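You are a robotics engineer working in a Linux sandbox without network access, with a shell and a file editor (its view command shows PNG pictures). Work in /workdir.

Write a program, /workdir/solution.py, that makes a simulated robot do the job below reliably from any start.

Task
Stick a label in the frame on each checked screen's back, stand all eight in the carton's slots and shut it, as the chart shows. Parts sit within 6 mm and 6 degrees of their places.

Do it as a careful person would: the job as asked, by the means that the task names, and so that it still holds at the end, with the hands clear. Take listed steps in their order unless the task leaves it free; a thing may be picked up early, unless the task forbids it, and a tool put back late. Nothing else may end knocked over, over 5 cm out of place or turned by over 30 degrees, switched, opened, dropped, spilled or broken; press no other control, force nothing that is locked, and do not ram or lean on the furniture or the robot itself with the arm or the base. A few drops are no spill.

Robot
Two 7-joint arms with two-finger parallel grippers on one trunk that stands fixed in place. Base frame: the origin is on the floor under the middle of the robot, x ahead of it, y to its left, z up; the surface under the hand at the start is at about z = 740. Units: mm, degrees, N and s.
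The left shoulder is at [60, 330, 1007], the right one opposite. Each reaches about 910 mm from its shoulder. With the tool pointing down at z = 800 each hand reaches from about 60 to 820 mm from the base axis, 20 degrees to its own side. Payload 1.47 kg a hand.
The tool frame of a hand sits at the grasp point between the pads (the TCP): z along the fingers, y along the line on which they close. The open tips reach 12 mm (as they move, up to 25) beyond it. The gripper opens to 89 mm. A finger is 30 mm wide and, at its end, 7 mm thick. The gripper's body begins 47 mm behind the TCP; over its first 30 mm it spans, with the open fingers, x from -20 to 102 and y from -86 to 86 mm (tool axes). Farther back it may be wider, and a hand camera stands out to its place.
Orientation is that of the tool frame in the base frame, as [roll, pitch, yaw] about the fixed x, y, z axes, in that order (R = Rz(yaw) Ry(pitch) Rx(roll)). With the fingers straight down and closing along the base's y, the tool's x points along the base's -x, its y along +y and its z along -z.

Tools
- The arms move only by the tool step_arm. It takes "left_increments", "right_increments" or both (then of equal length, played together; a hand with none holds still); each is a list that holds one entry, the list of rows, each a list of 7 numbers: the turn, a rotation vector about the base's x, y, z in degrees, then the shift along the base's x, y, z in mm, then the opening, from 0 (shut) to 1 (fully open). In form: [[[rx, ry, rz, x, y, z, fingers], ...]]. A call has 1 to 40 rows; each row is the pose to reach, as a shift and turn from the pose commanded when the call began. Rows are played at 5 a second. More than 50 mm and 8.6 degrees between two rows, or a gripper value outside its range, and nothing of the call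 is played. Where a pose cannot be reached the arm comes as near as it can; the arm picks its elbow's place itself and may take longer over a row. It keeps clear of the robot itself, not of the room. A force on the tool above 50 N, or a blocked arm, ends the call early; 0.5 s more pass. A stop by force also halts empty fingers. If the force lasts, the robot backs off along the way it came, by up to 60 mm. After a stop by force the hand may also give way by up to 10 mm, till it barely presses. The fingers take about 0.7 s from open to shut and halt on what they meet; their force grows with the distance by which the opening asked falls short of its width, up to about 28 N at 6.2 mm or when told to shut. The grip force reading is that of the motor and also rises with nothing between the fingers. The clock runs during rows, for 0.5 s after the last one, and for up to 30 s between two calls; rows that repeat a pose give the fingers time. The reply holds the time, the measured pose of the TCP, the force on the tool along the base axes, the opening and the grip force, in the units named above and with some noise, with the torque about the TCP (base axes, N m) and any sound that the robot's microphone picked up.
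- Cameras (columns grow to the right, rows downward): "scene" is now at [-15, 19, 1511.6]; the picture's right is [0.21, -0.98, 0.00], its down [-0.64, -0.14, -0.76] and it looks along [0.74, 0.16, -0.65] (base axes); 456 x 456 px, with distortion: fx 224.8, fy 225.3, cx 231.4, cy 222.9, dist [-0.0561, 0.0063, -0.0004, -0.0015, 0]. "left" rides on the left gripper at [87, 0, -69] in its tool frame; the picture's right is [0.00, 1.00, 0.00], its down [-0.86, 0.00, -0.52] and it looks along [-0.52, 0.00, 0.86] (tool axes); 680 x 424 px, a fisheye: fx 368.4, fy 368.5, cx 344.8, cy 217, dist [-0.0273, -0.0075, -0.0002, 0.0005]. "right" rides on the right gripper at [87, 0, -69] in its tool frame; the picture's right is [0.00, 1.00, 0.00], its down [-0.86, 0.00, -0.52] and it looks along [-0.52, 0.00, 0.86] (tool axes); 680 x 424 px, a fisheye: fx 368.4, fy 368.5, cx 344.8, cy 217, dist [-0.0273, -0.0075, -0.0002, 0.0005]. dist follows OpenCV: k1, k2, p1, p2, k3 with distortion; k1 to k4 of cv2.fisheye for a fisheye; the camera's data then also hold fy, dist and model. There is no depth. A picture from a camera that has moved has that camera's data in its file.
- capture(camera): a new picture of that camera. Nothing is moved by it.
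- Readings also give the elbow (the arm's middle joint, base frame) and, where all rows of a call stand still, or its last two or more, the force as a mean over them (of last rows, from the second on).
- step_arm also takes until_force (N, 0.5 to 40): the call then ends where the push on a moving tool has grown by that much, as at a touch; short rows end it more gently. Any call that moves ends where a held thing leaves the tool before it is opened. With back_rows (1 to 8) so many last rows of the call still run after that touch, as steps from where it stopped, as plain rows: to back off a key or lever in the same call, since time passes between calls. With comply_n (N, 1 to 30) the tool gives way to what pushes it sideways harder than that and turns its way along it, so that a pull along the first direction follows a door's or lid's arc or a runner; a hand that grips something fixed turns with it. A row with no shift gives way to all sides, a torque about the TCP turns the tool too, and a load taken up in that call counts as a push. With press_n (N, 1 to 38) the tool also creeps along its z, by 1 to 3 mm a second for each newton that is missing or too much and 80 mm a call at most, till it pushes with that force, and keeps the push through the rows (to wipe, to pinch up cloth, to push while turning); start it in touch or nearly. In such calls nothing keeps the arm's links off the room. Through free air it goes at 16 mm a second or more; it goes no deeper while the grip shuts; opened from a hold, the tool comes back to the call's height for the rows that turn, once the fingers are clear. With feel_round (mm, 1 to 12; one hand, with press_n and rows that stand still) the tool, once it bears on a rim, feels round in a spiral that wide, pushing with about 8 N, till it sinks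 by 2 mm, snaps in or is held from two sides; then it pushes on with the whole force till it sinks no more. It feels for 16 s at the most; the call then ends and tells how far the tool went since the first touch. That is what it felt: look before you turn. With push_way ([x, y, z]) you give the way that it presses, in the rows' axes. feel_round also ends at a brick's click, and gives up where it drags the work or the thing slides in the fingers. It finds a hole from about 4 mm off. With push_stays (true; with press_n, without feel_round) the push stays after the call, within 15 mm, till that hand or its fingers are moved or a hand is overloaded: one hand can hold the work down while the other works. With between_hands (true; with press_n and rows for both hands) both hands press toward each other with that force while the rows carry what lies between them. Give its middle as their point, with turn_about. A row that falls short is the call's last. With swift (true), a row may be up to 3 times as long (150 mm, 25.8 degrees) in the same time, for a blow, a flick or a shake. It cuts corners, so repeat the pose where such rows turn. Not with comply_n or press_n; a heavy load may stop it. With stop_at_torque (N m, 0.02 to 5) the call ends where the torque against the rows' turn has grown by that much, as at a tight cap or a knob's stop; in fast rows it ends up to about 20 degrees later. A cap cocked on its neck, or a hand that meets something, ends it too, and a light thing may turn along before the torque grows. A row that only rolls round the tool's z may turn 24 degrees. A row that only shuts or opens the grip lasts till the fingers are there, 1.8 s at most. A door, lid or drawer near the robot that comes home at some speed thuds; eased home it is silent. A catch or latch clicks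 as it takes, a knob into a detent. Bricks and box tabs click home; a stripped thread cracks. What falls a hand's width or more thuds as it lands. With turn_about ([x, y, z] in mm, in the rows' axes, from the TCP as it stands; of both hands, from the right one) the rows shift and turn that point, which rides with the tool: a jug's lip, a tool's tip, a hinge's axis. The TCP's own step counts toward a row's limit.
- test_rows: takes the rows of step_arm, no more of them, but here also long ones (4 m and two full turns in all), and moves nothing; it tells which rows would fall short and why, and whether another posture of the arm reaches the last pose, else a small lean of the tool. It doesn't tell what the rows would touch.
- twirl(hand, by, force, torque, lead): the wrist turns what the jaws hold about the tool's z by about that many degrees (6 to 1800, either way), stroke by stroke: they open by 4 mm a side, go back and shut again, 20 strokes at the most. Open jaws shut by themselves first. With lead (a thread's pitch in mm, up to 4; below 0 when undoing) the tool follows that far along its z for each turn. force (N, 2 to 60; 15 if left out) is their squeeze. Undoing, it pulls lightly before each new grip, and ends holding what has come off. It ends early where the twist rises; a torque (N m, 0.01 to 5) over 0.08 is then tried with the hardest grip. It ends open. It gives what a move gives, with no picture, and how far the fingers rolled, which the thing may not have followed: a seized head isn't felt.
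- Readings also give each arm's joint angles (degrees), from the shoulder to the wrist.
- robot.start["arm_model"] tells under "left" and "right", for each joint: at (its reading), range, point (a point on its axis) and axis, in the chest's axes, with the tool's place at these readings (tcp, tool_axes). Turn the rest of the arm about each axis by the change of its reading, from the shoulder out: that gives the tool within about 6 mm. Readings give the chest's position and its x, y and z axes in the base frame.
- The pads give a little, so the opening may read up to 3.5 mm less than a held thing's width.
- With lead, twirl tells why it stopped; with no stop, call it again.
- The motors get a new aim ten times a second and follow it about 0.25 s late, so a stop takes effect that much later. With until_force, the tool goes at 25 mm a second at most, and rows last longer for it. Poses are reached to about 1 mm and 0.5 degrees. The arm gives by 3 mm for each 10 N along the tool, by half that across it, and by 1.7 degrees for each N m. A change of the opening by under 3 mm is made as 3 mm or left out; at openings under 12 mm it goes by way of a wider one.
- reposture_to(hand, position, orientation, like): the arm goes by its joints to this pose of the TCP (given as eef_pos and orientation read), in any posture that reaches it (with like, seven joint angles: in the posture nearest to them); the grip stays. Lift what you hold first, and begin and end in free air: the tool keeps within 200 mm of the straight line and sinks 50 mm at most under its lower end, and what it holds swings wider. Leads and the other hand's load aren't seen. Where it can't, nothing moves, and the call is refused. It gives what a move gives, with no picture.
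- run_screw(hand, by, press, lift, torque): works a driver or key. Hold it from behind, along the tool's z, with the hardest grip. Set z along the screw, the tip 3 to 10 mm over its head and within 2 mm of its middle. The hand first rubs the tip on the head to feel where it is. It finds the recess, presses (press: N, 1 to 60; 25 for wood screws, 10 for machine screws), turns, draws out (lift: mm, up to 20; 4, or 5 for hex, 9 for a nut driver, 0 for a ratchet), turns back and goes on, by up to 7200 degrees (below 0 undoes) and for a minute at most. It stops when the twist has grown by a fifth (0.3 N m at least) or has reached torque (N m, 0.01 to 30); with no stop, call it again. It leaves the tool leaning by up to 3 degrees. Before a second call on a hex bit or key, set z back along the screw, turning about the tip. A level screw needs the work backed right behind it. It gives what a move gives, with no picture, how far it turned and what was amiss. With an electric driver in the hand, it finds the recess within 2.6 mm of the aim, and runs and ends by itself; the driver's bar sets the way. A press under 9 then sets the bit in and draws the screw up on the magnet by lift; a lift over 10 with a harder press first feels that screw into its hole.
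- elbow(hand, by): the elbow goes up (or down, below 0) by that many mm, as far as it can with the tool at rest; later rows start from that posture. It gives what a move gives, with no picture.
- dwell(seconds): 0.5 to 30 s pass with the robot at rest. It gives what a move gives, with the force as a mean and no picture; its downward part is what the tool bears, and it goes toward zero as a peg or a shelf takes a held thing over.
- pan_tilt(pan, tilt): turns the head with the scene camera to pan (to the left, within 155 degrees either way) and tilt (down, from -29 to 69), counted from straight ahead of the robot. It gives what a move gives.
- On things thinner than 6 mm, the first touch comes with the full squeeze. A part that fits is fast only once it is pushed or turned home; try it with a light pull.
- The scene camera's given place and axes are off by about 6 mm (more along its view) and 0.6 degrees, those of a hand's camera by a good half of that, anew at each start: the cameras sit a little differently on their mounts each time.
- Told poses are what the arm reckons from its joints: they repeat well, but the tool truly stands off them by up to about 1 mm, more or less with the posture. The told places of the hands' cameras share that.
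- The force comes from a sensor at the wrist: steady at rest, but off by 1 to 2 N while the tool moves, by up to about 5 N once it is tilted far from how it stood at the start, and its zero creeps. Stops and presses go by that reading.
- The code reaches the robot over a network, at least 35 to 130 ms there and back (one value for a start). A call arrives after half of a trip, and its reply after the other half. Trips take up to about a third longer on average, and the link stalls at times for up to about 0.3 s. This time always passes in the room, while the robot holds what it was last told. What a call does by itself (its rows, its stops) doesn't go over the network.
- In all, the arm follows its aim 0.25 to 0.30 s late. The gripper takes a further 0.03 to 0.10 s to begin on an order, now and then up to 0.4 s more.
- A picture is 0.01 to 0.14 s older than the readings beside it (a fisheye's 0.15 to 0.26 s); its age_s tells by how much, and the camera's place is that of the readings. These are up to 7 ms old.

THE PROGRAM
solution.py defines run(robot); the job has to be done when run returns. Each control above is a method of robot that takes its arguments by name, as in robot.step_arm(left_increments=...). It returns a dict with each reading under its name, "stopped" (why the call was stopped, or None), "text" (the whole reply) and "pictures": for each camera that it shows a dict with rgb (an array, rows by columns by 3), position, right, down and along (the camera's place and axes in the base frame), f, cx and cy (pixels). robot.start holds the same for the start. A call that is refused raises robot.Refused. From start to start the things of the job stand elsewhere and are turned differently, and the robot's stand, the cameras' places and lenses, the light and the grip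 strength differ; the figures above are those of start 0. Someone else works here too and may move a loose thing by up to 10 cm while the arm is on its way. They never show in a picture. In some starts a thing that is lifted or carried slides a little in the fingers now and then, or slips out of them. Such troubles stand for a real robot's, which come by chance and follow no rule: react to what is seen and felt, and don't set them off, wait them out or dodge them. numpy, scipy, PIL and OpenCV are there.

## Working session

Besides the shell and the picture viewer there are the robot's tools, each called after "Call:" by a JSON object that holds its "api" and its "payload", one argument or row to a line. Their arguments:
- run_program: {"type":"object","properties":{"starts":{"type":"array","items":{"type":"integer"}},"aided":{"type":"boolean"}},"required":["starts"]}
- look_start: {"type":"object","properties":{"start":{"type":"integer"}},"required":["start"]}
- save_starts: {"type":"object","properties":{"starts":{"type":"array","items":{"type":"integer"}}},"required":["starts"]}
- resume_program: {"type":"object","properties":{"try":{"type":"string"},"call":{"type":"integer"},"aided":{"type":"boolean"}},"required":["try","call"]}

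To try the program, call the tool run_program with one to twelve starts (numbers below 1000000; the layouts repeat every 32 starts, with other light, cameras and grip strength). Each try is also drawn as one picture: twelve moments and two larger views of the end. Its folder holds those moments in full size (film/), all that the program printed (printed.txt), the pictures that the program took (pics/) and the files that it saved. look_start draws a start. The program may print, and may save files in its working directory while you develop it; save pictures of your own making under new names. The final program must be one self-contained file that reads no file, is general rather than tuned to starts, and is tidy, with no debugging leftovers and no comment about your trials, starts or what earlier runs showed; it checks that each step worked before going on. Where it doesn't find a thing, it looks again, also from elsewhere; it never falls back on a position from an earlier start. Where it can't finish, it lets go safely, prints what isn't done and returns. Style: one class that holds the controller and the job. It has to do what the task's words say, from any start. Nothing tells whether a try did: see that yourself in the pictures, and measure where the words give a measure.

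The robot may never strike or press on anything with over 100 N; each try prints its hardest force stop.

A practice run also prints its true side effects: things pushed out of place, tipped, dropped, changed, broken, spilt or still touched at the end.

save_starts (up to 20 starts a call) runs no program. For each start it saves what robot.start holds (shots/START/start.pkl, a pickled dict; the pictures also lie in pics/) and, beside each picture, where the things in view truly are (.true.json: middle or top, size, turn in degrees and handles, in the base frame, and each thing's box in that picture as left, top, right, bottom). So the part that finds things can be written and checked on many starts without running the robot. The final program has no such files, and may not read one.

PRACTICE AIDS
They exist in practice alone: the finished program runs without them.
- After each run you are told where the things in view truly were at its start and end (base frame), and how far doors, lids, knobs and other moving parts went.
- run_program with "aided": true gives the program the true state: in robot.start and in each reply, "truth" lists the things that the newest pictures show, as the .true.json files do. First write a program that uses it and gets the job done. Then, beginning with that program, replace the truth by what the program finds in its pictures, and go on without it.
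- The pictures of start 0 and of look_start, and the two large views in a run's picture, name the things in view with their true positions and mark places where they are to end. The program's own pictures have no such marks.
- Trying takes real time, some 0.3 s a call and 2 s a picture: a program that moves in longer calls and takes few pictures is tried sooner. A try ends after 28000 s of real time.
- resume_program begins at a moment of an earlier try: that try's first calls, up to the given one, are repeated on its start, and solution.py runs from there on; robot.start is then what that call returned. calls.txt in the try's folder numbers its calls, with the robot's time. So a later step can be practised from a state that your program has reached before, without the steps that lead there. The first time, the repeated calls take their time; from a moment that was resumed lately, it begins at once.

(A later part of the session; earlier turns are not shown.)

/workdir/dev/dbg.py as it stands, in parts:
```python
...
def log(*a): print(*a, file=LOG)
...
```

```bash
cd /workdir/runs; python3 - <<'E'
import re,glob,numpy as np
n=0
for f in sorted(glob.glob('*/log.txt')):
    t=open(f).read()
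    L=re.findall(r'LABEL (\d) lean \d+ held \[.*?\] inhand \[(.*?)\]',t)
    if not L: continue
    v=np.array([list(map(float,l[1].split())) for l in L]); n+=len(v)
    big=[(int(l[0]),l[1]) for l,x in zip(L,v) if abs(x[2])>3 or abs(x[1])>2.5 or abs(x[0])>3.5]
    if int(f[:3])>=36: print(f[:12],len(v),np.median(v,0).round(1),big)
print(n)
E
for r in 063 064 065 066 067 068 070 071 072 073 074; do for d in ${r}_*; do echo "== $d"; cut -c1-330 $d/printed.txt | head -6; done; done 2>/dev/null | head -90
```

```text
036_start14/ 8 [ 0.2 -0.1  0.5] []
036_start34/ 8 [-0.4 -1.2 -0.2] [(0, '-0.5 -3 -0.5'), (1, '-0.4 -3 -3')]
036_start4/l 8 [-1.  -0.8  0.5] []
036_start45/ 8 [-0.2 -0.2  0.5] []
037_start3/l 8 [-0.4 -0.4 -2. ] [(0, '-1.2 1.1 -3.5')]
037_start36/ 8 [-1.  -0.6  0. ] []
037_start7/l 8 [0.  0.2 0. ] []
038_start4/l 4 [-1.  -0.8  1. ] []
038_start7/l 4 [0.  0.4 1.2] []
039_start36/ 8 [-1.4 -1.  -0.2] []
039_start39/ 8 [ 0.2 -1.4  0. ] [(0, '0.2 -5 -3'), (2, '1 0.1 5')]
039_start4/l 7 [-0.8  0.   1. ] []
040_start36/ 4 [-1.  -0.3 -0.8] []
040_start4/l 4 [-1.2 -0.4  0.5] []
053_start4/l 2 [-0.8 -0.4 -0.8] []
053_start7/l 2 [ 0.  -0.2  0. ] []
067_start0/l 8 [-0.6  1.1  0.8] []
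067_start5/l 7 [ 0.   0.5 -1.5] []
069_start12/ 8 [ 0.  -0.2 -0.5] [(0, '0 -3.2 0.5'), (1, '7.3 -8.8 -28.5'), (3, '-0.3 -0.2 -3.5')]
069_start13/ 8 [-0.6 -0.2 -0.8] [(4, '0 -0.5 -3.5'), (7, '-1.6 -1.3 -3.5')]
069_start8/l 8 [-0.3 -2.   1.2] [(0, '-0.8 -4 1'), (1, '0.9 -3 2.5')]
069_start9/l 8 [-0.2 -1.4 -0.2] [(0, '-1.2 -4.3 1.5')]
073_start12/ 1 [  1.9 -18.9 -44.5] [(1, '1.9 -18.9 -44.5')]
075_start12/ 8 [ 0.  -0.2 -1. ] [(0, '0.5 -3.7 -1')]
075_start33/ 8 [-0.6 -1.   0.5] [(0, '-1 -5.2 -2')]
075_start5/l 8 [ 0.4 -0.2  1. ] []
075_start8/l 8 [-0.2 -1.8  1.5] [(0, '0 -3.8 2')]
076_start34/ 8 [-0.4 -0.6  0.5] [(0, '-1 -4.2 -0.5')]
076_start35/ 8 [-0.5 -0.2  0. ] [(2, '-0.1 -1.7 -3.5')]
076_start36/ 6 [-1.6 -0.3 -0.5] []
076_start39/ 8 [-0.1 -1.4 -0.5] [(0, '0.3 -4.5 -1'), (3, '0.7 0.3 3.5')]
076_start45/ 8 [0.  0.2 0.5] []
076_start46/ 8 [-0.1 -0.4 -0.8] [(0, '-1.5 -2.7 -0.5')]
089_start65/ 4 [-1.2 -2.1  0. ] [(0, '0 -3.5 0.5')]
089_start67/ 7 [ 0.  -0.6 -0.5] []
089_start68/ 8 [-0.  -0.8 -1.5] []
089_start71/ 8 [-0.2  0.1  0.2] []
089_start76/ 8 [-0.4 -0.7  0.5] [(0, '-1.5 -4.2 -3')]
089_start77/ 8 [-0.2  0.   0.2] []
101_start36/ 1 [-2.5 -0.5  0.5] []
101_start77/ 8 [-1.  -0.4  1. ] []
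328
== 063_start4
0 w0.4 t45 [-1.7, -0.1, -0.1] y0; w0.4 t45 [-1.4, -0.1, 0.1] y1; w0.4 t45 [-0.5, -1.8, 0.3] y1; w6.5 t54 [0.2, -1.7, -4.8] y1;
1 w0.4 t45 [-2.1, 0.8, 0.6] y1; w0.4 t45 [-1.7, 0.9, 0.7] y2; w0.4 t45 [-2.3, 1.1, -0.3] y1; w7.6 t44 [-1.9, 1.2, -3.3] y2;
2 w0.4 t45 [-0.6, -0.1, -0.1] y-2; w0.4 t45 [-0.2, -0.6, 0.7] y-2; w0.4 t45 [-0.9, -0.6, 0.2] y-2; w7.6 t44 [0.6, -0.6, -2.6] y-3;
!! t=383 k=0  the right arm fell short [] w 88.0 0.4 at [[447.8, -54.5, 1016.0]]
!! t=397 k=0  the right arm fell short [] w 88.7 0.4 at [[426.8, -64.1, 1033.0]]
3 w0.4 t45 [-2.5, 1.3, 0.2] y2; w0.4 t46 [-2.6, 0.4, 0.2] y-1; w0.4 t45 [-2.6, 0.5, 0.3] y1; w7.6 t44 [-2.0, 1.5, -3.2] y3;
== 063_start7
0 w0.5 t45 [-1.7, 1.4, -0.1] y1; w0.5 t45 [-1.1, 0.8, -0.9] y0; w0.5 t45 [-0.9, 0.2, -0.3] y1; w7.7 t44 [0.5, 3.2, -3.3] y4;
1 w0.5 t45 [-0.7, 1.5, -0.6] y1; w0.5 t45 [-0.6, 1.2, -0.3] y3; w0.5 t45 [0.2, 1.6, -0.8] y4; w7.9 t45 [0.9, 3.6, -4.3] y6;
2 w0.5 t45 [-0.6, -0.6, -0.3] y-1; w0.5 t45 [-1.1, -0.5, -0.6] y-1; w0.5 t45 [-1.1, -0.6, -0.6] y-1; w6.5 t45 [0.2, -1.5, -3.3] y-3;
3 w0.5 t45 [-0.5, 1.2, 0.1] y1; w0.5 t45 [-0.3, 0.6, 0.2] y2; w0.5 t45 [-0.3, 0.7, -0.1] y2; w7.2 t44 [0.4, 1.7, -3.6] y4;
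4 w0.5 t45 [-0.6, 0.6, -0.3] y0; w0.5 t45 [-0.6, 0.8, -0.4] y1; w0.5 t45 [0.3, -0.4, -0.1] y2; w7.2 t45 [0.9, 2.6, -3.6] y5;
5 w0.5 t45 [-0.2, 1.1, -0.8] y-1; w0.5 t45 [0.6, 1.1, -0.5] y-1; w0.5 t45 [0.2, 1.0, -0.7] y-2; w7.7 t45 [1.6, -1.0, -3.5] y-4;
== 064_start7
w0.5 f19.4 t45 [-1.6, -0.2, -0.4] y-1;
0.3 w0.5 f19.8 t45 [-1.6, -0.2, -0.4] y-1;
1 w0.5 f19.3 t45 [-1.6, -0.1, -0.4] y-1;
2 w0.5 f18.8 t45 [-1.6, -0.2, -0.4] y-1;
3 w0.5 f18.3 t45 [-1.6, -0.2, -0.4] y-1;
4 w0.5 f19.8 t45 [-1.6, -0.2, -0.4] y-1;
== 065_start4
0 w0.4 t45 [-2.3, -0.6, 0.1] y1; w6.5 t44 [-1.1, 0.4, -2.6] y3; w6.5 t89 [1.4, 8.8, -2.0] y1; w6.5 t44 [1.3, 10.0, -2.4] y21; w6.5 t44 [1.1, 9.6, -2.2] y20;
!! t=119 k=0  the right arm fell short [] w 88.0 1.5 at [[447.6, -54.8, 1015.7]]
!! t=122 k=0  the right arm fell short [] w 88.7 1.5 at [[427.1, -64.8, 1032.3]]
1 w0.4 t45 [-1.7, -1.4, 0.2] y0; w1.5 t44 [-0.9, 0.0, -0.6] y4; w1.5 t88 [0.8, 7.2, -0.2] y4; w1.5 t45 [0.8, 8.8, 0.0] y21; w1.5 t44 [0.5, 8.6, 0.0] y19;
2 w0.4 t45 [-2.2, 0.2, 0.3] y2; w7.6 t45 [-1.6, 0.3, -3.3] y3; w7.6 t89 [0.8, 10.1, -3.4] y1; w7.6 t45 [0.7, 9.9, -2.9] y21; w7.6 t45 [0.8, 9.6, -3.4] y20;
!! t=309 k=0  the right arm fell short [] w 88.0 2.1 at [[447.5, -55.2, 1015.7]]
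== 065_start7
0 w0.5 t45 [-1.1, 1.0, -0.0] y1; w7.7 t44 [-0.6, 1.8, -3.2] y2; w7.7 t89 [1.7, 11.2, -4.0] y1; w7.7 t44 [1.0, 11.8, -3.7] y22; w7.7 t44 [2.1, 10.4, -4.2] y20;
1 w0.5 t45 [-0.5, 0.6, -0.1] y1; w1.9 t44 [-0.1, 2.5, -0.7] y4; w1.9 t89 [2.3, 10.8, -1.1] y0; w1.9 t44 [1.3, 11.5, -0.7] y22; w1.9 t44 [1.8, 10.5, -1.5] y21;
2 w0.5 t45 [-0.2, 1.9, -0.0] y1; w7.7 t44 [0.3, 2.6, -3.2] y3; w7.7 t89 [2.3, 11.3, -3.6] y1; w7.7 t45 [2.0, 12.1, -3.3] y22; w7.7 t44 [1.7, 11.5, -3.7] y21;
3 w0.5 t45 [-0.4, 0.8, -0.4] y1; w2.9 t44 [0.7, 2.9, -1.8] y5; w2.9 t89 [2.2, 10.6, -1.5] y1; w2.4 t44 [2.0, 11.0, -1.0] y22; w2.4 t44 [1.7, 10.2, -0.7] y20;
== 066_start7
w0.5 t45 [4.7, 0.1, 14.6] y-1 F[-0.85  1.32 -0.86];
1.08 w0.5 t44 [3.7, 0.1, 13.6] y-2 F[-0.95  1.43  0.22]; [408.5 -59.8 967.3]
8 w7.7 t6 [9.7, -3.9, 22.6] y-12 F[-0.75  1.5  -0.53];
14 w13.7 t0 [12.7, -9.9, -0.4] y-25 F[-0.7   1.51 -0.81];
24 w23.5 t0 [12.7, -9.9, -0.4] y-25 F[-0.72  1.55 -0.8 ];
== 067_start0
labels [1.2 -2.2 0] [-1.5 -0.3 0] [1.5 -0.8 0] [0.5 0.3 -1.5] [-0.8 -0.3 -0.5] [0.5 -0.7 0.5] [-0.7 -0.5 -1] [0 0.2 -1] rounds 11111111
low {'MAT': 0.82, 'other': 0.75, 'RACK_ROW': 0.83, 'LABEL_ROW': 0.8, 'LABEL': 0.93, 'SCREEN_TOP': 0.63, 'match': 0.92, 'SCREEN': 0.79} t=948
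All eight screens are labelled and packed, and the carton is shut.
== 067_start5
!! t=341 k=2 stow_screen/lower_screen row 17 (left hand): F changed by as much as was aske [] w 2.9 32.3 at [[681.9, 111.3, 845.8]]
Stopped: the label is not on the screen.
labels [-0.6 -1.5 -0.5] [-1.2 -0.7 -0.5] [-0.5 0.3 -2.5] [-0.5 0.5 0.5] [-1 0.6 -0.5] [-0.7 0.2 -0.5] [0.8 -0.7 -1.5] rounds 12111214
low {'MAT': 0.7, 'other': 0.89, 'RACK_ROW': 0.76, 'LABEL_ROW': 0.86, 'LABEL': 0.98, 'SCREEN_TOP': 0.63, 'match': 0.54, 'SCREEN': 0.74} t=924
Not done: 1 screens have no label; 1 screens are not in their slots; the dust flaps are not folded in; the lid is not shut.
== 068_start5
w31.9 t44 [2.0, 6.8, -15.7] y14;
w0.4 t45 [2.0, 6.8, -0.1] y14;
[2.4 6.6 0 0 0 17.5] 0.942213
['d4.4', 'T F3.6 z2.8 w24.0 |', 'T F3.8 z3.5 w24.0 |', 'T F3.4 z4.1 w24.0 |', 'T F4.0 z3.8 w24.0 |', 'T F4.5 z3.7 w24.0 |', 'T F3.9 z-0.9 w31.9 |'] [1 0.1 0 0 0 2] 0.94923955
== 070_start12
None [ 415.7 -270.4  945.7] [135.1, -0.4, 89.8]
w0.4 t45 [0.1, 0.3, -0.2] y-2; None [ 415.7 -270.4  945.7] [135.1, -0.4, 89.8]
w2.1 t45 [3.0, -10.2, -0.7] y-20; stopped (right hand): the held thing left the tool; the commanded pose is now the measured one [ 445.1 -185.   979.9] [134.9, 0.5, 88.8]
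w0.4 t45 [2.4, -9.6, 0.1] y-18; None [ 419.8  -59.4 1035.1] [135.1, -0.1, 90.0]
== 071_start12
open w3.2 t0 [71.7, 31.6, -77.4] y0; None
idle w3.2 t0 [71.7, 31.6, -77.4] y0; None
up w3.2 t0 [99.7, 30.8, -106.1] y0; None
+y slow w3.2 t0 [99.4, -9.1, -106.3] y0; None
-y slow w3.2 t0 [99.3, 31.5, -106.2] y0; None
+y 20 w3.2 t0 [99.8, -9.1, -105.5] y0; None
== 072_start12
open w7.6 t0 [71.7, 31.6, -77.4] y0; None
idle w7.6 t45 [1.5, -3.7, -3.0] y-7; None
up w7.6 t45 [2.0, -4.0, -4.0] y-9; None
+y slow w7.6 t45 [2.5, -4.4, -3.6] y-11; None
-y slow w7.6 t45 [2.5, -6.1, -3.0] y-13; None
+y 20 w7.6 t44 [2.7, -6.3, -3.1] y-13; None
== 073_start12
[1.9 -18.9 0 0 0 -44.5] ['d4.9', 'T F3.0 z11.4 w24.3 |', 'n F0.1 z12.0 w23.6 |', 'T F3.9 z0.2 w31.5 |'] ['[0.2 -0.5 -1]']
== 074_start12
22 4.950323221770473 3.0903209105412115 ['d4.8', 'T F3.8 z5.8 w23.9 |', 'T F2.9 z6.1 w23.9 |', 'T F4.0 z5.7 w24.3 |', 'T F4.1 z5.6 w23.9 |', 'T F4.5 z5.4 w24.3 |', 'T F4.1 z-0.1 w32.5 |']
33 4.672515382532196 2.4880947563083087 ['d4.8', 'T F2.8 z8.3 w23.9 |', 'T F3.0 z8.2 w23.9 |', 'T F4.1 z7.8 w23.9 |', 'T F3.9 z7.9 w23.9 |', 'T F4.1 z7.9 w23.9 |', 'T F4.2 z-0.3 w31.9 |']
44 6.930209232050645 4.000645655311951 ['d4.8', 'T F2.5 z13.7 w23.9 |', 'T F2.9 z13.2 w23.9 |', 'T F4.4 z12.5 w23.9 |', 'T F3.7 z12.5 w23.9 |', 'T F4.1 z12.3 w23.9 |', 'T F3.8 z0.0 w31.9 |']
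```

```bash
cd /workdir/dev; ls; cat mk2.sh; wc -l vis.py job.py dbg.py
```

```text
b1.py
base.py
bun.py
cam.py
clo.py
crop.py
dbg.py
dbg_v6.py
dbg_v8.py
e1.py
e10.py
e11.py
e12.py
e13.py
e14.py
e15.py
e16.py
e17.py
e2.py
e20.py
e21.py
e3.py
e4.py
e5.py
e6.py
e7.py
e8.py
e9.py
hts.py
job.py
job_v1.py
job_v2.py
job_v3.py
job_v4.py
job_v5.py
job_v6.py
job_v7.py
job_v8.py
k1.py
k10.py
k2.py
k3.py
k4.py
k5.py
k6.py
k7.py
k8.py
k9.py
kin.py
kinb.py
mk.sh
mk2.sh
p1.py
p2.py
show.py
v1.py
view.py
vis.py
vis_v6.py
vis_v7.py
vis_v8.py
vt.py
x1.py
x10.py
x11.py
x12.py
x13.py
x14.py
x15.py
x16.py
x17.py
x18.py
x19.py
x2.py
x20.py
x21.py
x3.py
x4.py
x5.py
x6.py
x7.py
x8.py
x9.py
#!/bin/bash
cd /workdir/dev; cat vis.py job.py "$@" > ../solution.py; python3 -c "import ast;ast.parse(open('../solution.py').read())"
  236 vis.py
  728 job.py
  114 dbg.py
 1078 total
```

```bash
cd /workdir/dev; cat vis.py
```

```text
"""Label eight screens, stand them in the carton's slots and shut the carton.

The left hand takes a screen from the rack and holds it back up, while the right hand lays a label
from the dispenser into its frame. The left hand then lowers the screen into the next slot. At the
end both hands fold the dust flaps in and shut the lid. Each thing is found by fitting a model of
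its edges to a picture, and each step is checked by sight or touch.

Poses are 4 x 4 transforms, in the base frame unless told otherwise. Units: mm, degrees and N.
"""
import cv2
import numpy as np
from scipy.spatial.transform import Rotation

X, Y, Z = np.eye(3)
inv = np.linalg.inv


# ---------------------------------------------------------------------- geometry

def vec(*a):
    return np.array(a, float)


def sin(deg):
    return np.sin(np.radians(deg))


def cos(deg):
    return np.cos(np.radians(deg))


def turn(axis, deg=1.0):
    """Rotation matrix for deg degrees about axis."""
    return Rotation.from_rotvec(np.asarray(axis, float) * deg, degrees=True).as_matrix()


def turn_between(a, b):
    """Rotation vector (degrees, outer axes) that takes orientation a to b."""
    return Rotation.from_matrix(b @ a.T).as_rotvec(degrees=True)


def pose(at=(0, 0, 0), axes=np.eye(3)):
    """Homogeneous transform from a place and a rotation matrix."""
    m = np.eye(4)
    m[:3, :3], m[:3, 3] = axes, at
    return m


def apply(m, points):
    return np.asarray(points, float) @ m[:3, :3].T + m[:3, 3]


def axes_of(z, x):
    """Orientation with the given z axis and its x axis as near as can be to x."""
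    z = vec(*z) / np.linalg.norm(z)
    x = vec(*x) - z * (vec(*x) @ z)
    x /= np.linalg.norm(x)
    return np.column_stack([x, np.cross(z, x), z])


def yaw_of(m):
    return np.degrees(np.arctan2(m[1, 0], m[0, 0]))


def flat(m):
    """The part of a transform that lies in its xy plane."""
    return pose((m[0, 3], m[1, 3], 0), turn(Z, yaw_of(m)))


def distance(a, b):
    """How far two poses are apart, in mm and in degrees."""
    return np.linalg.norm((a - b)[:3, 3]), np.linalg.norm(turn_between(a[:3, :3], b[:3, :3]))


def grid(xs, ys, zs):
    return np.stack(np.meshgrid(xs, ys, zs, indexing='ij'), -1).astype(float)


def pitched(deg):
    """Tool pointing ahead and deg degrees down, fingers one above the other, camera on the left."""
    return axes_of((cos(deg), 0, -sin(deg)), Y)


# ---------------------------------------------------------------------- pictures

def project(cam, points):
    """Pixels at which base-frame points show in a picture."""
    c = apply(inv(cam['pose']), points)
    k = cam['dist']
    if cam['model'] == 'fisheye':
        r = np.hypot(c[..., 0], c[..., 1]) + 1e-9
        t = np.arctan2(r, c[..., 2])
        s = t * (1 + k[0] * t**2 + k[1] * t**4 + k[2] * t**6 + k[3] * t**8) / r
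    else:
        depth = np.maximum(c[..., 2], 1e-3)
        r2 = np.minimum((c[..., 0]**2 + c[..., 1]**2) / depth**2, 4)
        s = (1 + k[0] * r2 + k[1] * r2**2) / depth
    return np.stack([cam['cx'] + cam['f'] * c[..., 0] * s, cam['cy'] + cam['fy'] * c[..., 1] * s], -1)


def sample(image, uv):
    """Interpolated values of an image; NaN outside it."""
    pixels = uv.reshape(-1, 2).astype(np.float32)
    pad = np.zeros((-len(pixels) % 1000, 2), np.float32)
    values = cv2.remap(image, np.r_[pixels, pad].reshape(-1, 1000, 2), None, cv2.INTER_LINEAR, borderValue=np.nan)
    return values.ravel()[:len(pixels)].reshape(uv.shape[:-1])


def channel(cam, weights=(1, 1, 1)):
    """A lightly smoothed mix of the picture's colours."""
    mix = cam['rgb'].astype(np.float32) @ np.float32(weights) / np.sum(weights)
    return cv2.GaussianBlur(mix.astype(np.float32), (0, 0), 0.7)


def tint(cam, points, one, other):
    """How much one colour outweighs another at base-frame points, from -1 to 1."""
    a, b = channel(cam, one), channel(cam, other)
    return sample((a - b) / (a + b + 10), project(cam, points))


def in_picture(cam, model, where):
    """Pixels of a model's points, and the unit normals toward the brighter side."""
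    point, along, bright = model[:, 0], model[:, 1], model[:, 2]
    uv = project(cam, apply(where, point))
    tangent = project(cam, apply(where, point + 0.2 * along)) - uv
    normal = tangent[:, ::-1] * (1, -1) / (np.linalg.norm(tangent, axis=1, keepdims=True) + 1e-9)
    side = project(cam, apply(where, point + 0.2 * bright)) - uv
    return uv, normal * np.sign(np.sum(normal * side, 1, keepdims=True))


def scan(cam, image, model, where, shifts, gap=2.0):
    """How well the model's edges match the picture, for each shift in the model's axes."""
    _, normal = in_picture(cam, model, where)
    uv = project(cam, apply(where, model[None, :, 0] + shifts[:, None]))
    light, dark = sample(image, uv + gap * normal), sample(image, uv - gap * normal)
    return np.nan_to_num(np.clip((light - dark) / (light + dark + 10) / 0.08, -1, 1)).mean(1)


def search(cam, image, model, where, span, step=1.0, yaws=(0,)):
    """The best matching pose on a grid of shifts (within span) and turns about the model's z."""
    grid = np.meshgrid(*[np.arange(-s, s + step / 2, step) for s in span])
    shifts = np.stack(grid, -1).reshape(-1, 3)
    best = (-2, where)
    for yaw in yaws:
        turned = where @ pose(axes=turn(Z, yaw))
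        score = scan(cam, image, model, turned, shifts)
        if score.max() > best[0]:
            best = score.max(), turned @ pose(shifts[score.argmax()])
    return best[1]


def nearest_edges(image, uv, normal, reach):
    """Along each normal, the offset in pixels of the steepest rise within reach, and its worth from 0 to 1."""
    offsets = np.arange(-reach - 1, reach + 1.01, 0.5)
    line = uv[:, None] + normal[:, None] * offsets[:, None]
    aside = normal[:, None, ::-1] * (1, -1)
    profile = sum(sample(image, line + k * aside) for k in (-1.2, 0, 1.2)) / 3
    seen = np.isfinite(profile).all(1)
    profile = np.nan_to_num(profile)
    rise = (profile[:, 2:] - profile[:, :-2]) / (profile.mean(1, keepdims=True) + 10)
    k = 1 + (rise * np.exp(-(offsets[1:-1] / (2 * reach))**2))[:, 1:-1].argmax(1)
    before, peak, after = (rise[np.arange(len(k)), k + d] for d in (-1, 0, 1))
    between = 0.25 * np.clip((before - after) / np.minimum(before - 2 * peak + after, -1e-6), -2, 2)
    return offsets[k + 1] + between, seen * np.clip(peak / 0.04 - 0.5, 0, 1)


def fit(cam, image, model, where, spread, reach=5.0):
    """Refine a model's pose on the edges in a picture.

    spread tells how far each of the three shifts and three turns may be off. Returns the
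    pose, and the share of the model's points that lie on an edge.
    """
    spread = vec(*spread)
    x = np.zeros(6)

    def placed(x):
        return where @ pose(x[:3] * spread[:3], turn(x[3:] * spread[3:]))

    for r in (reach, reach, 3, 3, 2, 2):
        uv, normal = in_picture(cam, model, placed(x))
        miss, worth = nearest_edges(image, uv, normal, r)
        nudged = [project(cam, apply(placed(x + 0.01 * d), model[:, 0])) - uv for d in np.eye(6)]
        slope = np.sum(np.stack(nudged, 1) * normal[:, None], 2) / 0.01
        dx = np.zeros(6)
        for scale in (r, r / 2, r / 4, 0.5):
            weight = worth / (1 + ((miss - slope @ dx) / scale)**2)**2
            dx = np.linalg.solve(slope.T @ (slope * weight[:, None]) + np.eye(6), slope.T @ (weight * miss) - x)
        x += dx
    return placed(x), np.mean((worth > 0.5) & (np.abs(miss - slope @ dx) < 1))


def pattern(cam, points):
    """The print on a grid of points (rows, columns), free of shading along the rows."""
    shades = np.log(np.nan_to_num(sample(channel(cam), project(cam, points))) + 10)
    shades -= shades.mean(-2, keepdims=True)
    return shades / (shades.std((-2, -1), keepdims=True) + 0.005)


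def match(cam, points, wanted, where, span, yaw):
    """Find a flat pattern near a pose. Returns its pose and the correlation."""
    for step, across, yaws in ((1.0, span, np.arange(-yaw, yaw + 1, 3)), (0.25, 1, np.arange(-2.5, 2.6, 0.5))):
        line = np.arange(-across, across + step / 2, step)
        shifts = np.stack(np.meshgrid(line, line, [0]), -1).reshape(-1, 3)
        best = (-2, where)
        for angle in yaws:
            turned = where @ pose(axes=turn(Z, angle))
            score = (pattern(cam, apply(turned, points + shifts[:, None, None])) * wanted).mean((1, 2))
            if score.max() > best[0]:
                best = score.max(), turned @ pose(shifts[score.argmax()])
        where = best[1]
    return where, best[0]


# ---------------------------------------------------------------------- models of the things

def edge(a, b, bright, step=2.0):
    """Model of a straight edge: rows of (point, direction, way to its brighter side)."""
    a, b = vec(*a), vec(*b)
    length = np.linalg.norm(b - a)
    n = max(2, round(length / step))
    return np.array([(a + (b - a) * (i + 0.5) / n, (b - a) / length, bright) for i in range(n)], float)


def rectangle(x, y, half_x, half_y, inside=1, step=2.0, trim=1.5):
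    """Edges of a rectangle in the plane z = 0 that is brighter (1) or darker (-1) than its ground."""
    a, b = half_x - trim, half_y - trim
    return np.concatenate(
        [edge((x + s * half_x, y - b, 0), (x + s * half_x, y + b, 0), -s * inside * X, step) for s in (1, -1)]
        + [edge((x - a, y + s * half_y, 0), (x + a, y + s * half_y, 0), -s * inside * Y, step) for s in (1, -1)])


def moved(model, m):
    """An edge model carried along by a transform."""
    out = model @ m[:3, :3].T
    out[:, 0] += m[:3, 3]
    return out
```

```bash
cd /workdir/dev; sed -n 1,380p job.py
```

```text
def finger_model(width):
    """Outline of the wide open fingers as the hand's own camera sees them (tool frame)."""
    parts = []
    for s in (1, -1):
        inner, outer = s * width / 2, s * (width / 2 + 7.5)
        parts += [edge((15, inner + 2.2 * s, 12), (15, outer - 0.8 * s, 12), Z, 0.4),
                  edge((15, outer, 11), (15, outer, 2), s * Y, 0.8),
                  edge((12, inner, 12), (-12, inner, 12), -s * Y),
                  edge((-15, inner, 9), (-15, inner, -18), -s * Y, 2.5)]
    return np.concatenate(parts)


def carton_model():
    """Tops of the teeth between the slots, and the inner edges of the rim."""
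    teeth = [moved(rectangle(15 * k, 60 * s, 2, 10, step=3, trim=0.8), pose((0, 0, -39)))
             for k in range(-3, 4) for s in (1, -1)]
    sides = [edge((-60, 85.4 * s, -2), (60, 85.4 * s, -2), s * Y, 3) for s in (1, -1)]
    return np.concatenate(teeth + sides + [edge((-69, -75, -2), (-69, 80, -2), -X)])


# The robot.
HANDS = ('left', 'right')
WIDE = 88.8                             # full opening
TIP = 22.8                              # shut fingertips beyond the TCP
TOUCH = 1.2                             # least force that tells of a contact
LEFT_SHOULDER = vec(60, 330, 1007)
DOWN = axes_of(-Z, -X)
DOWN_ACROSS = axes_of(-Z, -Y)           # fingers closing along x, camera on the right
POSTURE_RACK = (10, 10, -10, 120, 0, 60, -95)
POSTURE_DISPENSER = (95, -65, -70, 150, -110, 60, 0)
POSTURE_LABELLING = (130, -45, -70, 140, -90, 65, 10)
LABELLING_AT = pose((430, -68, 930))    # where a screen is held, back up, between the hands
OVERLOOK = LABELLING_AT @ pose((-10, 8, 105), pitched(45))

# The bench. Where to search for each fixture, from the middle of the blue mat.
BENCH_HEIGHT = 740
RACK_NEAR, DISPENSER_NEAR, CARTON_NEAR = (98, 280, 43), (75, -290, 75.5), (144, 0, 84)
COUNT = 8
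RACK_PITCH, LABEL_PITCH, SLOT_PITCH = 30, 32, 15
SEAT = -43                              # middle of a seated screen, from the carton's hinges
HOVER = 90                              # height above its seat from which a screen is lowered
FRONT_WALL, FLAP_HINGE, LID_HINGE = -67.5, 87, vec(68, 0, 1)

# A screen's frame lies in the middle of its back: x away from the notch, y to its top edge.
STANDING = pose((-1.5, 0, 0), axes_of(-X, -Y))
FRAME = pose((0, 8.2, 0))
LABELLING_GRIP = pose((36, TIP - 2.5, -1.5), axes_of(-Y, X))    # a finger along the frame's far line
PACKING_TIPS = vec(40, 24.5, -1.5)      # shallow, so as to stay clear of the next screen in the carton
HALF_WAY = LABELLING_AT @ pose((20, 220, 25), turn(Z, 45) @ STANDING[:3, :3])
# A label's frame lies in its middle: x along its length, z out of its print.
LABEL_DEPTH = 6.8
LABEL_CREEP = vec(1, 1, 0)              # a label moves on as it is laid flat
LABEL_IN_HAND = pose((0, 0, TIP - LABEL_DEPTH + 20), axes_of(Y, Z))

RED, GREEN, BLUE, ALL = (1, 0, 0), (0, 1, 0), (0, 0, 1), (1, 1, 1)
MAT = rectangle(0, 0, 49, 159, step=12, trim=20)
LABEL = rectangle(0, 0, 20, 11)
LABEL_ROW = np.concatenate([moved(LABEL[::2], pose((0, LABEL_PITCH * (k - 3.5), 0))) for k in range(COUNT)])
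PRINT = np.stack(np.meshgrid(np.arange(-6, 19.1, 0.5), np.arange(-10, 10.1), [0]), -1)[:, :, 0]
ALIKE = 0.75                            # least correlation of two views of the same print
PLATE = rectangle(0, 0, 77.5, 34, step=3)
SCREEN = np.concatenate([PLATE, rectangle(19, -16, 47, 6, -1, 4), rectangle(0, 8.2, 21.5, 12.7),
                         rectangle(0, 8.2, 22.7, 13.9, -1)])
PLATE_TOP = np.concatenate([edge((-74, 34, 0), (74, 34, 0), -Y, 4), edge((77.5, 32, 0), (77.5, 5, 0), -X),
                            edge((-77.5, 32, 0), (-77.5, 8, 0), X)])
SCREEN_TOP = np.concatenate([PLATE_TOP, edge((-74, 37.5, -3), (74, 37.5, -3), Y, 4)])
RACK_ROW = np.concatenate([moved(SCREEN_TOP[SCREEN_TOP[:, 0, 1] > 18][::2],
                                 pose((RACK_PITCH * (k - 3.5), 0, 0)) @ STANDING) for k in range(COUNT)])
CARTON = carton_model()


class Packer:
    """Labels the screens, stands them in the carton and shuts it."""

    def __init__(self, robot):
        self.robot = robot
        self.state = robot.start
        self.aim = {hand: self.tool(hand) for hand in HANDS}
        self.opening = {hand: WIDE for hand in HANDS}
        self.mount = {hand: np.eye(4) for hand in HANDS}    # corrections of the cameras' places
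        self.mat = self.rack = self.dispenser = self.carton = None
        self.held = None                                    # the held screen in the left tool's frame
        self.as_gripped = None                              # the same, at the moment it was taken
        self.grip = None                                    # the left tool in that screen's frame, as meant
        self.screen_home = None                             # where that screen stood in the rack
        self.label_home = None                              # where the held label lay on the dispenser
        self.label_print = None
        self.creeps = [LABEL_CREEP]                         # how far labels came to lie from the aim
        self.grip_errors = [vec(0, 0, 0)]                   # how far they sat from the usual grip
        self.sight_errors = [vec(0, 0, 0)]                  # how far off the right camera saw screens
        self.crooked = []
        self.labelled = self.packed = 0
        self.folded = self.shut = False

    # ------------------------------------------------------------------ readings and motion

    def tool(self, hand):
        axes = Rotation.from_euler('xyz', self.state[hand + '_orientation'], degrees=True).as_matrix()
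        return pose(self.state[hand + '_eef_pos'], axes)

    def width(self, hand):
        return self.state[hand + '_width']

    def force(self, hand):
        return vec(*self.state.get(hand + '_mean force', self.state[hand + '_wrist_force']))

    def lost(self):
        """What has gone from a hand that should hold it, or None."""
        if self.held is not None and self.width('left') < 1.5:
            self.held = None
            return 'the screen slipped out of the fingers'
        if self.label_home is not None and self.width('right') < 0.15:
            self.label_home = None
            return 'the label slipped out of the fingers'
        return None

    def look(self, camera):
        """A new picture, with the corrected pose of its camera."""
        cam = dict(self.robot.capture(camera=camera)['pictures'][camera])
        cam['pose'] = pose(cam['position'], np.column_stack([cam['right'], cam['down'], cam['along']]))
        if camera in HANDS:
            tool = self.tool(camera)
            cam['pose'] = tool @ self.mount[camera] @ inv(tool) @ cam['pose']
        return cam

    def rows(self, hand, way, mm, deg):
        """(pose, opening) rows along a way of poses, openings and (pose, opening) pairs."""
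        rows, here, opening = [], self.aim[hand], self.opening[hand]
        for stop in way:
            goal, opening = stop if isinstance(stop, tuple) else (stop, opening) if np.ndim(stop) else (here, stop)
            shift, swing = goal[:3, 3] - here[:3, 3], turn_between(here[:3, :3], goal[:3, :3])
            n = max(1, int(np.ceil(max(np.linalg.norm(shift) / mm, np.linalg.norm(swing) / deg))))
            rows += [(pose(here[:3, 3] + shift * k / n, turn(swing, k / n) @ here[:3, :3]), opening)
                     for k in range(1, n + 1)]
            here = goal
        return rows

    def play(self, plan, options):
        """One call of step_arm, with each hand's rows. Returns why it was stopped, or None."""
        calls = {}
        for hand, rows in plan.items():
            origin = self.aim[hand]
            calls[hand + '_increments'] = [[
                [*turn_between(origin[:3, :3], m[:3, :3]).tolist(), *(m - origin)[:3, 3].tolist(), gap / WIDE]
                for m, gap in rows]]
        self.state = self.robot.step_arm(**calls, **options)
        stopped = self.state['stopped']
        for hand, rows in plan.items():
            self.aim[hand], self.opening[hand] = rows[-1]
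            shift, swing = distance(self.aim[hand], self.tool(hand))
            if shift > 8 or swing > 4:
                stopped = stopped or f'the {hand} arm fell short'
        if stopped:
            self.aim.update({hand: self.tool(hand) for hand in plan})
        return stopped

    def tighten(self):
        """Shut the fingers again on a load that has begun to slip. Returns what is lost, or None."""
        loads = zip(HANDS, (self.held, self.label_home))
        plan = {hand: [(self.aim[hand], 0)] * 3 for hand, load in loads if load is not None}
        if plan:
            self.play(plan, {})
        return self.lost()

    def move(self, left=(), right=(), mm=40, deg=8, rest=0, exact=False, **options):
        """Send the hands along their ways. Returns why they were stopped, or None.

        With exact, the way starts from the measured pose, which takes out the arm's standing error.
        """
        ways = {hand: way for hand, way in zip(HANDS, (left, right)) if len(way)}
        if exact:
            self.aim.update({hand: self.tool(hand) for hand in ways})
        plan = {hand: self.rows(hand, way, mm, deg) for hand, way in ways.items()}
        length = max(map(len, plan.values())) + rest
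        plan = {hand: rows + rows[-1:] * (length - len(rows)) for hand, rows in plan.items()}
        for _ in range(8):
            stopped = self.play({hand: rows[:40] for hand, rows in plan.items()}, options)
            slipping = 'left the tool' in str(stopped)
            lost = self.lost() or (slipping and self.tighten())
            if lost or (stopped and not slipping):
                return lost or stopped
            if slipping:
                # The fingers still hold their load: go on from where the hands stand.
                done = int(np.argmin(sum(vec(*(sum(distance(m, self.aim[hand])) for m, _ in rows[:40]))
                                         for hand, rows in plan.items())))
                plan = {hand: self.rows(hand, rows[done:done + 1], mm, deg) + rows[done + 1:]
                        for hand, rows in plan.items()}
                length = max(map(len, plan.values()))
                plan = {hand: rows + rows[-1:] * (length - len(rows)) for hand, rows in plan.items()}
            elif length <= 40:
                return None
            else:
                plan, length = {hand: rows[40:] for hand, rows in plan.items()}, length - 40
        return stopped

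    def go(self, **ways):
        """A move through free air, which has to arrive."""
        stopped = self.move(**ways)
        if stopped:
            raise RuntimeError(stopped)

    def raise_hand(self, hand, by, mm=15):
        self.go(**{hand: [pose(by * Z) @ self.aim[hand]]}, mm=mm)

    def reposture(self, hand, goal, like):
        """Take a hand to a pose by its joints, in the posture nearest to like."""
        angles = Rotation.from_matrix(goal[:3, :3]).as_euler('xyz', degrees=True)
        for _ in range(8):
            try:
                self.state = self.robot.reposture_to(hand=hand, position=goal[:3, 3].tolist(),
                                                     orientation=angles.tolist(), like=list(like))
            except self.robot.Refused:
                stopped = f'the {hand} arm finds no way'
                self.go(**{hand: [pose((goal - self.aim[hand])[:3, 3] / 2 + 30 * Z) @ self.aim[hand]]})
                continue
            self.aim[hand] = self.tool(hand)
            stopped = self.lost() or self.state['stopped']
            if not stopped and distance(goal, self.aim[hand])[0] < 8:
                return
            if 'left the tool' not in str(stopped):
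                break
            lost = self.tighten()
            if lost:
                raise RuntimeError(lost)
        raise RuntimeError(stopped or f'the {hand} arm fell short')

    def push(self, hand, way, force, most, steps=(0.5, 1.5), further=0):
        """From rest in free air, push on along way till that force. Returns the force reached.

        It goes most mm at the most, and so many further once it bears on something.
        """
        free, start = self.force(hand) @ way, self.aim[hand]
        depth, load, limit = 0, 0, most
        while depth < limit and load < 0.85 * force:
            depth = min(limit, depth + np.clip((force - load) / 3, *steps))
            self.go(**{hand: [pose(depth * way) @ start]}, mm=2, rest=3)
            load = free - self.force(hand) @ way
            limit = most + further * (load > TOUCH)
        return load

    # ------------------------------------------------------------------ finding the fixtures

    @staticmethod
    def mat_in(cam, near, span, step, yaws):
        """The pose of the blue mat in a picture, or None."""
        red, blue = channel(cam, RED), channel(cam, BLUE)
        image = 255 * blue / (red + blue + 10)
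        mat, share = fit(cam, image, MAT, search(cam, image, MAT, near, span, step, yaws), (10, 10, 0, 0, 0, 4))
        return mat if share > 0.55 else None

    def find_mat(self):
        """Find the blue mat on the bench, which tells where to look for all else."""
        for camera, head in (('scene', None), ('left', None), ('right', None),
                             ('scene', (0, 50)), ('scene', (35, 45)), ('scene', (-35, 45))):
            if head:
                self.robot.pan_tilt(pan=head[0], tilt=head[1])
            self.mat = self.mat_in(self.look(camera), pose((450, 0, BENCH_HEIGHT)), (240, 400, 0), 8, range(-30, 31, 5))
            if self.mat is not None:
                return
        raise RuntimeError('the blue mat is not to be seen')

    def survey(self, hand, near, model, colours):
        """Set a hand's camera right by its own fingers, then find a row of things with it."""
        inward = -np.sign(near[1])
        for view, span in (((-110, 60 * inward, 240), 12), ((-130, 100 * inward, 270), 12), ((-80, 0, 240), 60)):
            self.go(**{hand: [(self.mat @ pose(near) @ pose(view, DOWN), WIDE)]}, rest=2)
            self.mount[hand] = np.eye(4)
            cam, tool, fingers = self.look(hand), self.tool(hand), finger_model(self.width(hand))
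            image = channel(cam)
            seen, share = fit(cam, image, fingers, search(cam, image, fingers, tool, (10, 8, 12)),
                                (4, 4, 4, 0.4, 0.4, 0.4))
            if share < 0.8:
                continue
            self.mount[hand] = inv(seen) @ tool
            cam['pose'] = tool @ inv(seen) @ cam['pose']
            mat = self.mat_in(cam, self.mat, (30, 30, 0), 2, (-2, 0, 2))
            if mat is not None:
                self.mat = mat
            image = channel(cam, colours)
            row = search(cam, image, model, self.mat @ pose(near), (span, span, 0), 1.5, range(-4, 5, 2))
            row, share = fit(cam, image, model, row, (5, 5, 0, 0, 0, 2))
            if share > 0.5:
                return row
        raise RuntimeError(f'the {hand} hand does not find its stock')

    def find_carton(self, filled):
        """Measure the carton afresh with the left camera; so many slots, from the back, hold screens."""
        height = 140 if self.held is None else 140 + 120 * abs(self.held[2, 0])
        model = CARTON[(CARTON[:, 0, 2] > -10) | (CARTON[:, 0, 0] < SLOT_PITCH * (4.5 - filled))]
        for view, span in (((-80, 10, height), 6), ((-60, 30, height + 20), 30), ((-90, 40, height + 70), 110)):
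            self.go(left=[self.carton @ pose(view, DOWN_ACROSS)], rest=2)
            cam = self.look('left')
            image = channel(cam)
            carton = search(cam, image, model, self.carton, (span, span, 0), 1 + span // 40, (-2, 0, 2))
            carton, share = fit(cam, image, model, carton, (5, 5, 0, 0, 0, 2), 3)
            if share > 0.5:
                self.carton = carton
                return cam
        raise RuntimeError('the carton is not to be seen')

    # ------------------------------------------------------------------ taking and putting back

    @staticmethod
    def scoop(label, x, z):
        """The right tool, x ahead of and z above the free end of a label on the dispenser."""
        return label @ pose((x - 20, 0, z), pitched(45))

    def label_grip(self, label):
        """The right tool that takes a label levered up about its far end."""
        reach = 40 + TIP - LABEL_DEPTH
        return self.scoop(label, 40 - reach * cos(45), reach * sin(45))

    def grip_error(self):
        """How far labels have sat from the usual grip, which the next scoop allows for."""
        return np.clip(np.median(self.grip_errors, 0), -3, 3)

    def pick_label(self, k):
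        """Take a label by the end that overhangs the dispenser, scooping from below."""
        near = self.dispenser @ pose((0, LABEL_PITCH * (k - 3.5), 0))
        self.reposture('right', self.scoop(near, 0, 130), POSTURE_DISPENSER)
        for height in (60, 60, 80, 105):
            self.go(right=[(self.scoop(near, -13, height), 24)], rest=2, exact=True)
            cam = self.look('right')
            image = channel(cam, BLUE)
            label = search(cam, image, LABEL, near, (12, 12, 0), 1, range(-12, 13, 4))
            label, share = fit(cam, image, LABEL, label, (5, 5, 0, 0, 0, 5))
            if share < 0.7:
                continue
            self.label_print = pattern(cam, apply(label, PRINT))
            aim = label @ pose(self.grip_error())
            self.go(right=[self.scoop(aim, -13, 50), self.scoop(aim, -13, 18.3)], mm=10, rest=1)
            self.go(right=[self.scoop(aim, -2.5, 18.3), self.label_grip(aim)], mm=4, rest=1, exact=True)
            self.go(right=[0], rest=1)
            self.label_home = aim
            stopped = self.lost() or self.move(right=[self.scoop(aim, 0, 130)], mm=15)
            if not stopped:
                return
            if self.label_home is not None:
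                raise RuntimeError(stopped)
        raise RuntimeError('a label could not be taken')

    def return_label(self):
        """Lay the held label on the dispenser again, far enough in to stay there."""
        self.reposture('right', self.scoop(self.label_home, 0, 130), POSTURE_DISPENSER)
        self.lay_label(self.label_home @ pose(14 * X), np.eye(4))
        self.raise_hand('right', 100)

    def slot(self, k):
        """A screen's pose in the k-th slot from the back."""
        return self.carton @ pose((SLOT_PITCH * (3.5 - k), 0, SEAT)) @ STANDING

    @staticmethod
    def packing_grip(slot):
        """The left tool in a screen's frame, leaning as far as the arm needs to reach the slot."""
        for lean in range(0, 50, 5):
            axes = axes_of(-Y, X) @ turn(Y, lean)
            grip = pose(PACKING_TIPS - TIP * axes[:, 2], axes)
            tool = pose((0, 0, HOVER)) @ slot @ grip
            arm = tool[:3, 3] - LEFT_SHOULDER
            along = arm @ tool[:3, 2]
            if np.hypot(along - 247, np.linalg.norm(arm - along * tool[:3, 2]) - 76) < 630:
                break
        return grip

    def pick_screen(self, k, grip):
        """Take the k-th screen from the front out of the rack, from above."""
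        place = self.rack @ pose((RACK_PITCH * (k - 3.5), 0, 0))
        self.grip, clear = grip, 50 - apply(grip, TIP * Z)[1]
        self.reposture('left', self.rack @ pose((-40, 0, 217), DOWN_ACROSS), POSTURE_RACK)
        for view in ((-65, -10, 100), (-65, -10, 100), (-45, 0, 115), (-85, 0, 115), (-65, -10, 100)):
            self.go(left=[(place @ pose(view, DOWN_ACROSS), 16)], rest=2, exact=True)
            cam = self.look('left')
            image = channel(cam)
            screen = search(cam, image, SCREEN_TOP, place @ STANDING, (14, 0, 10))
            screen, share = fit(cam, image, SCREEN_TOP, screen, (5, 0, 5, 1, 2, 0.3), 3)
            if share < 0.5:
                continue
            hold = screen @ grip
```

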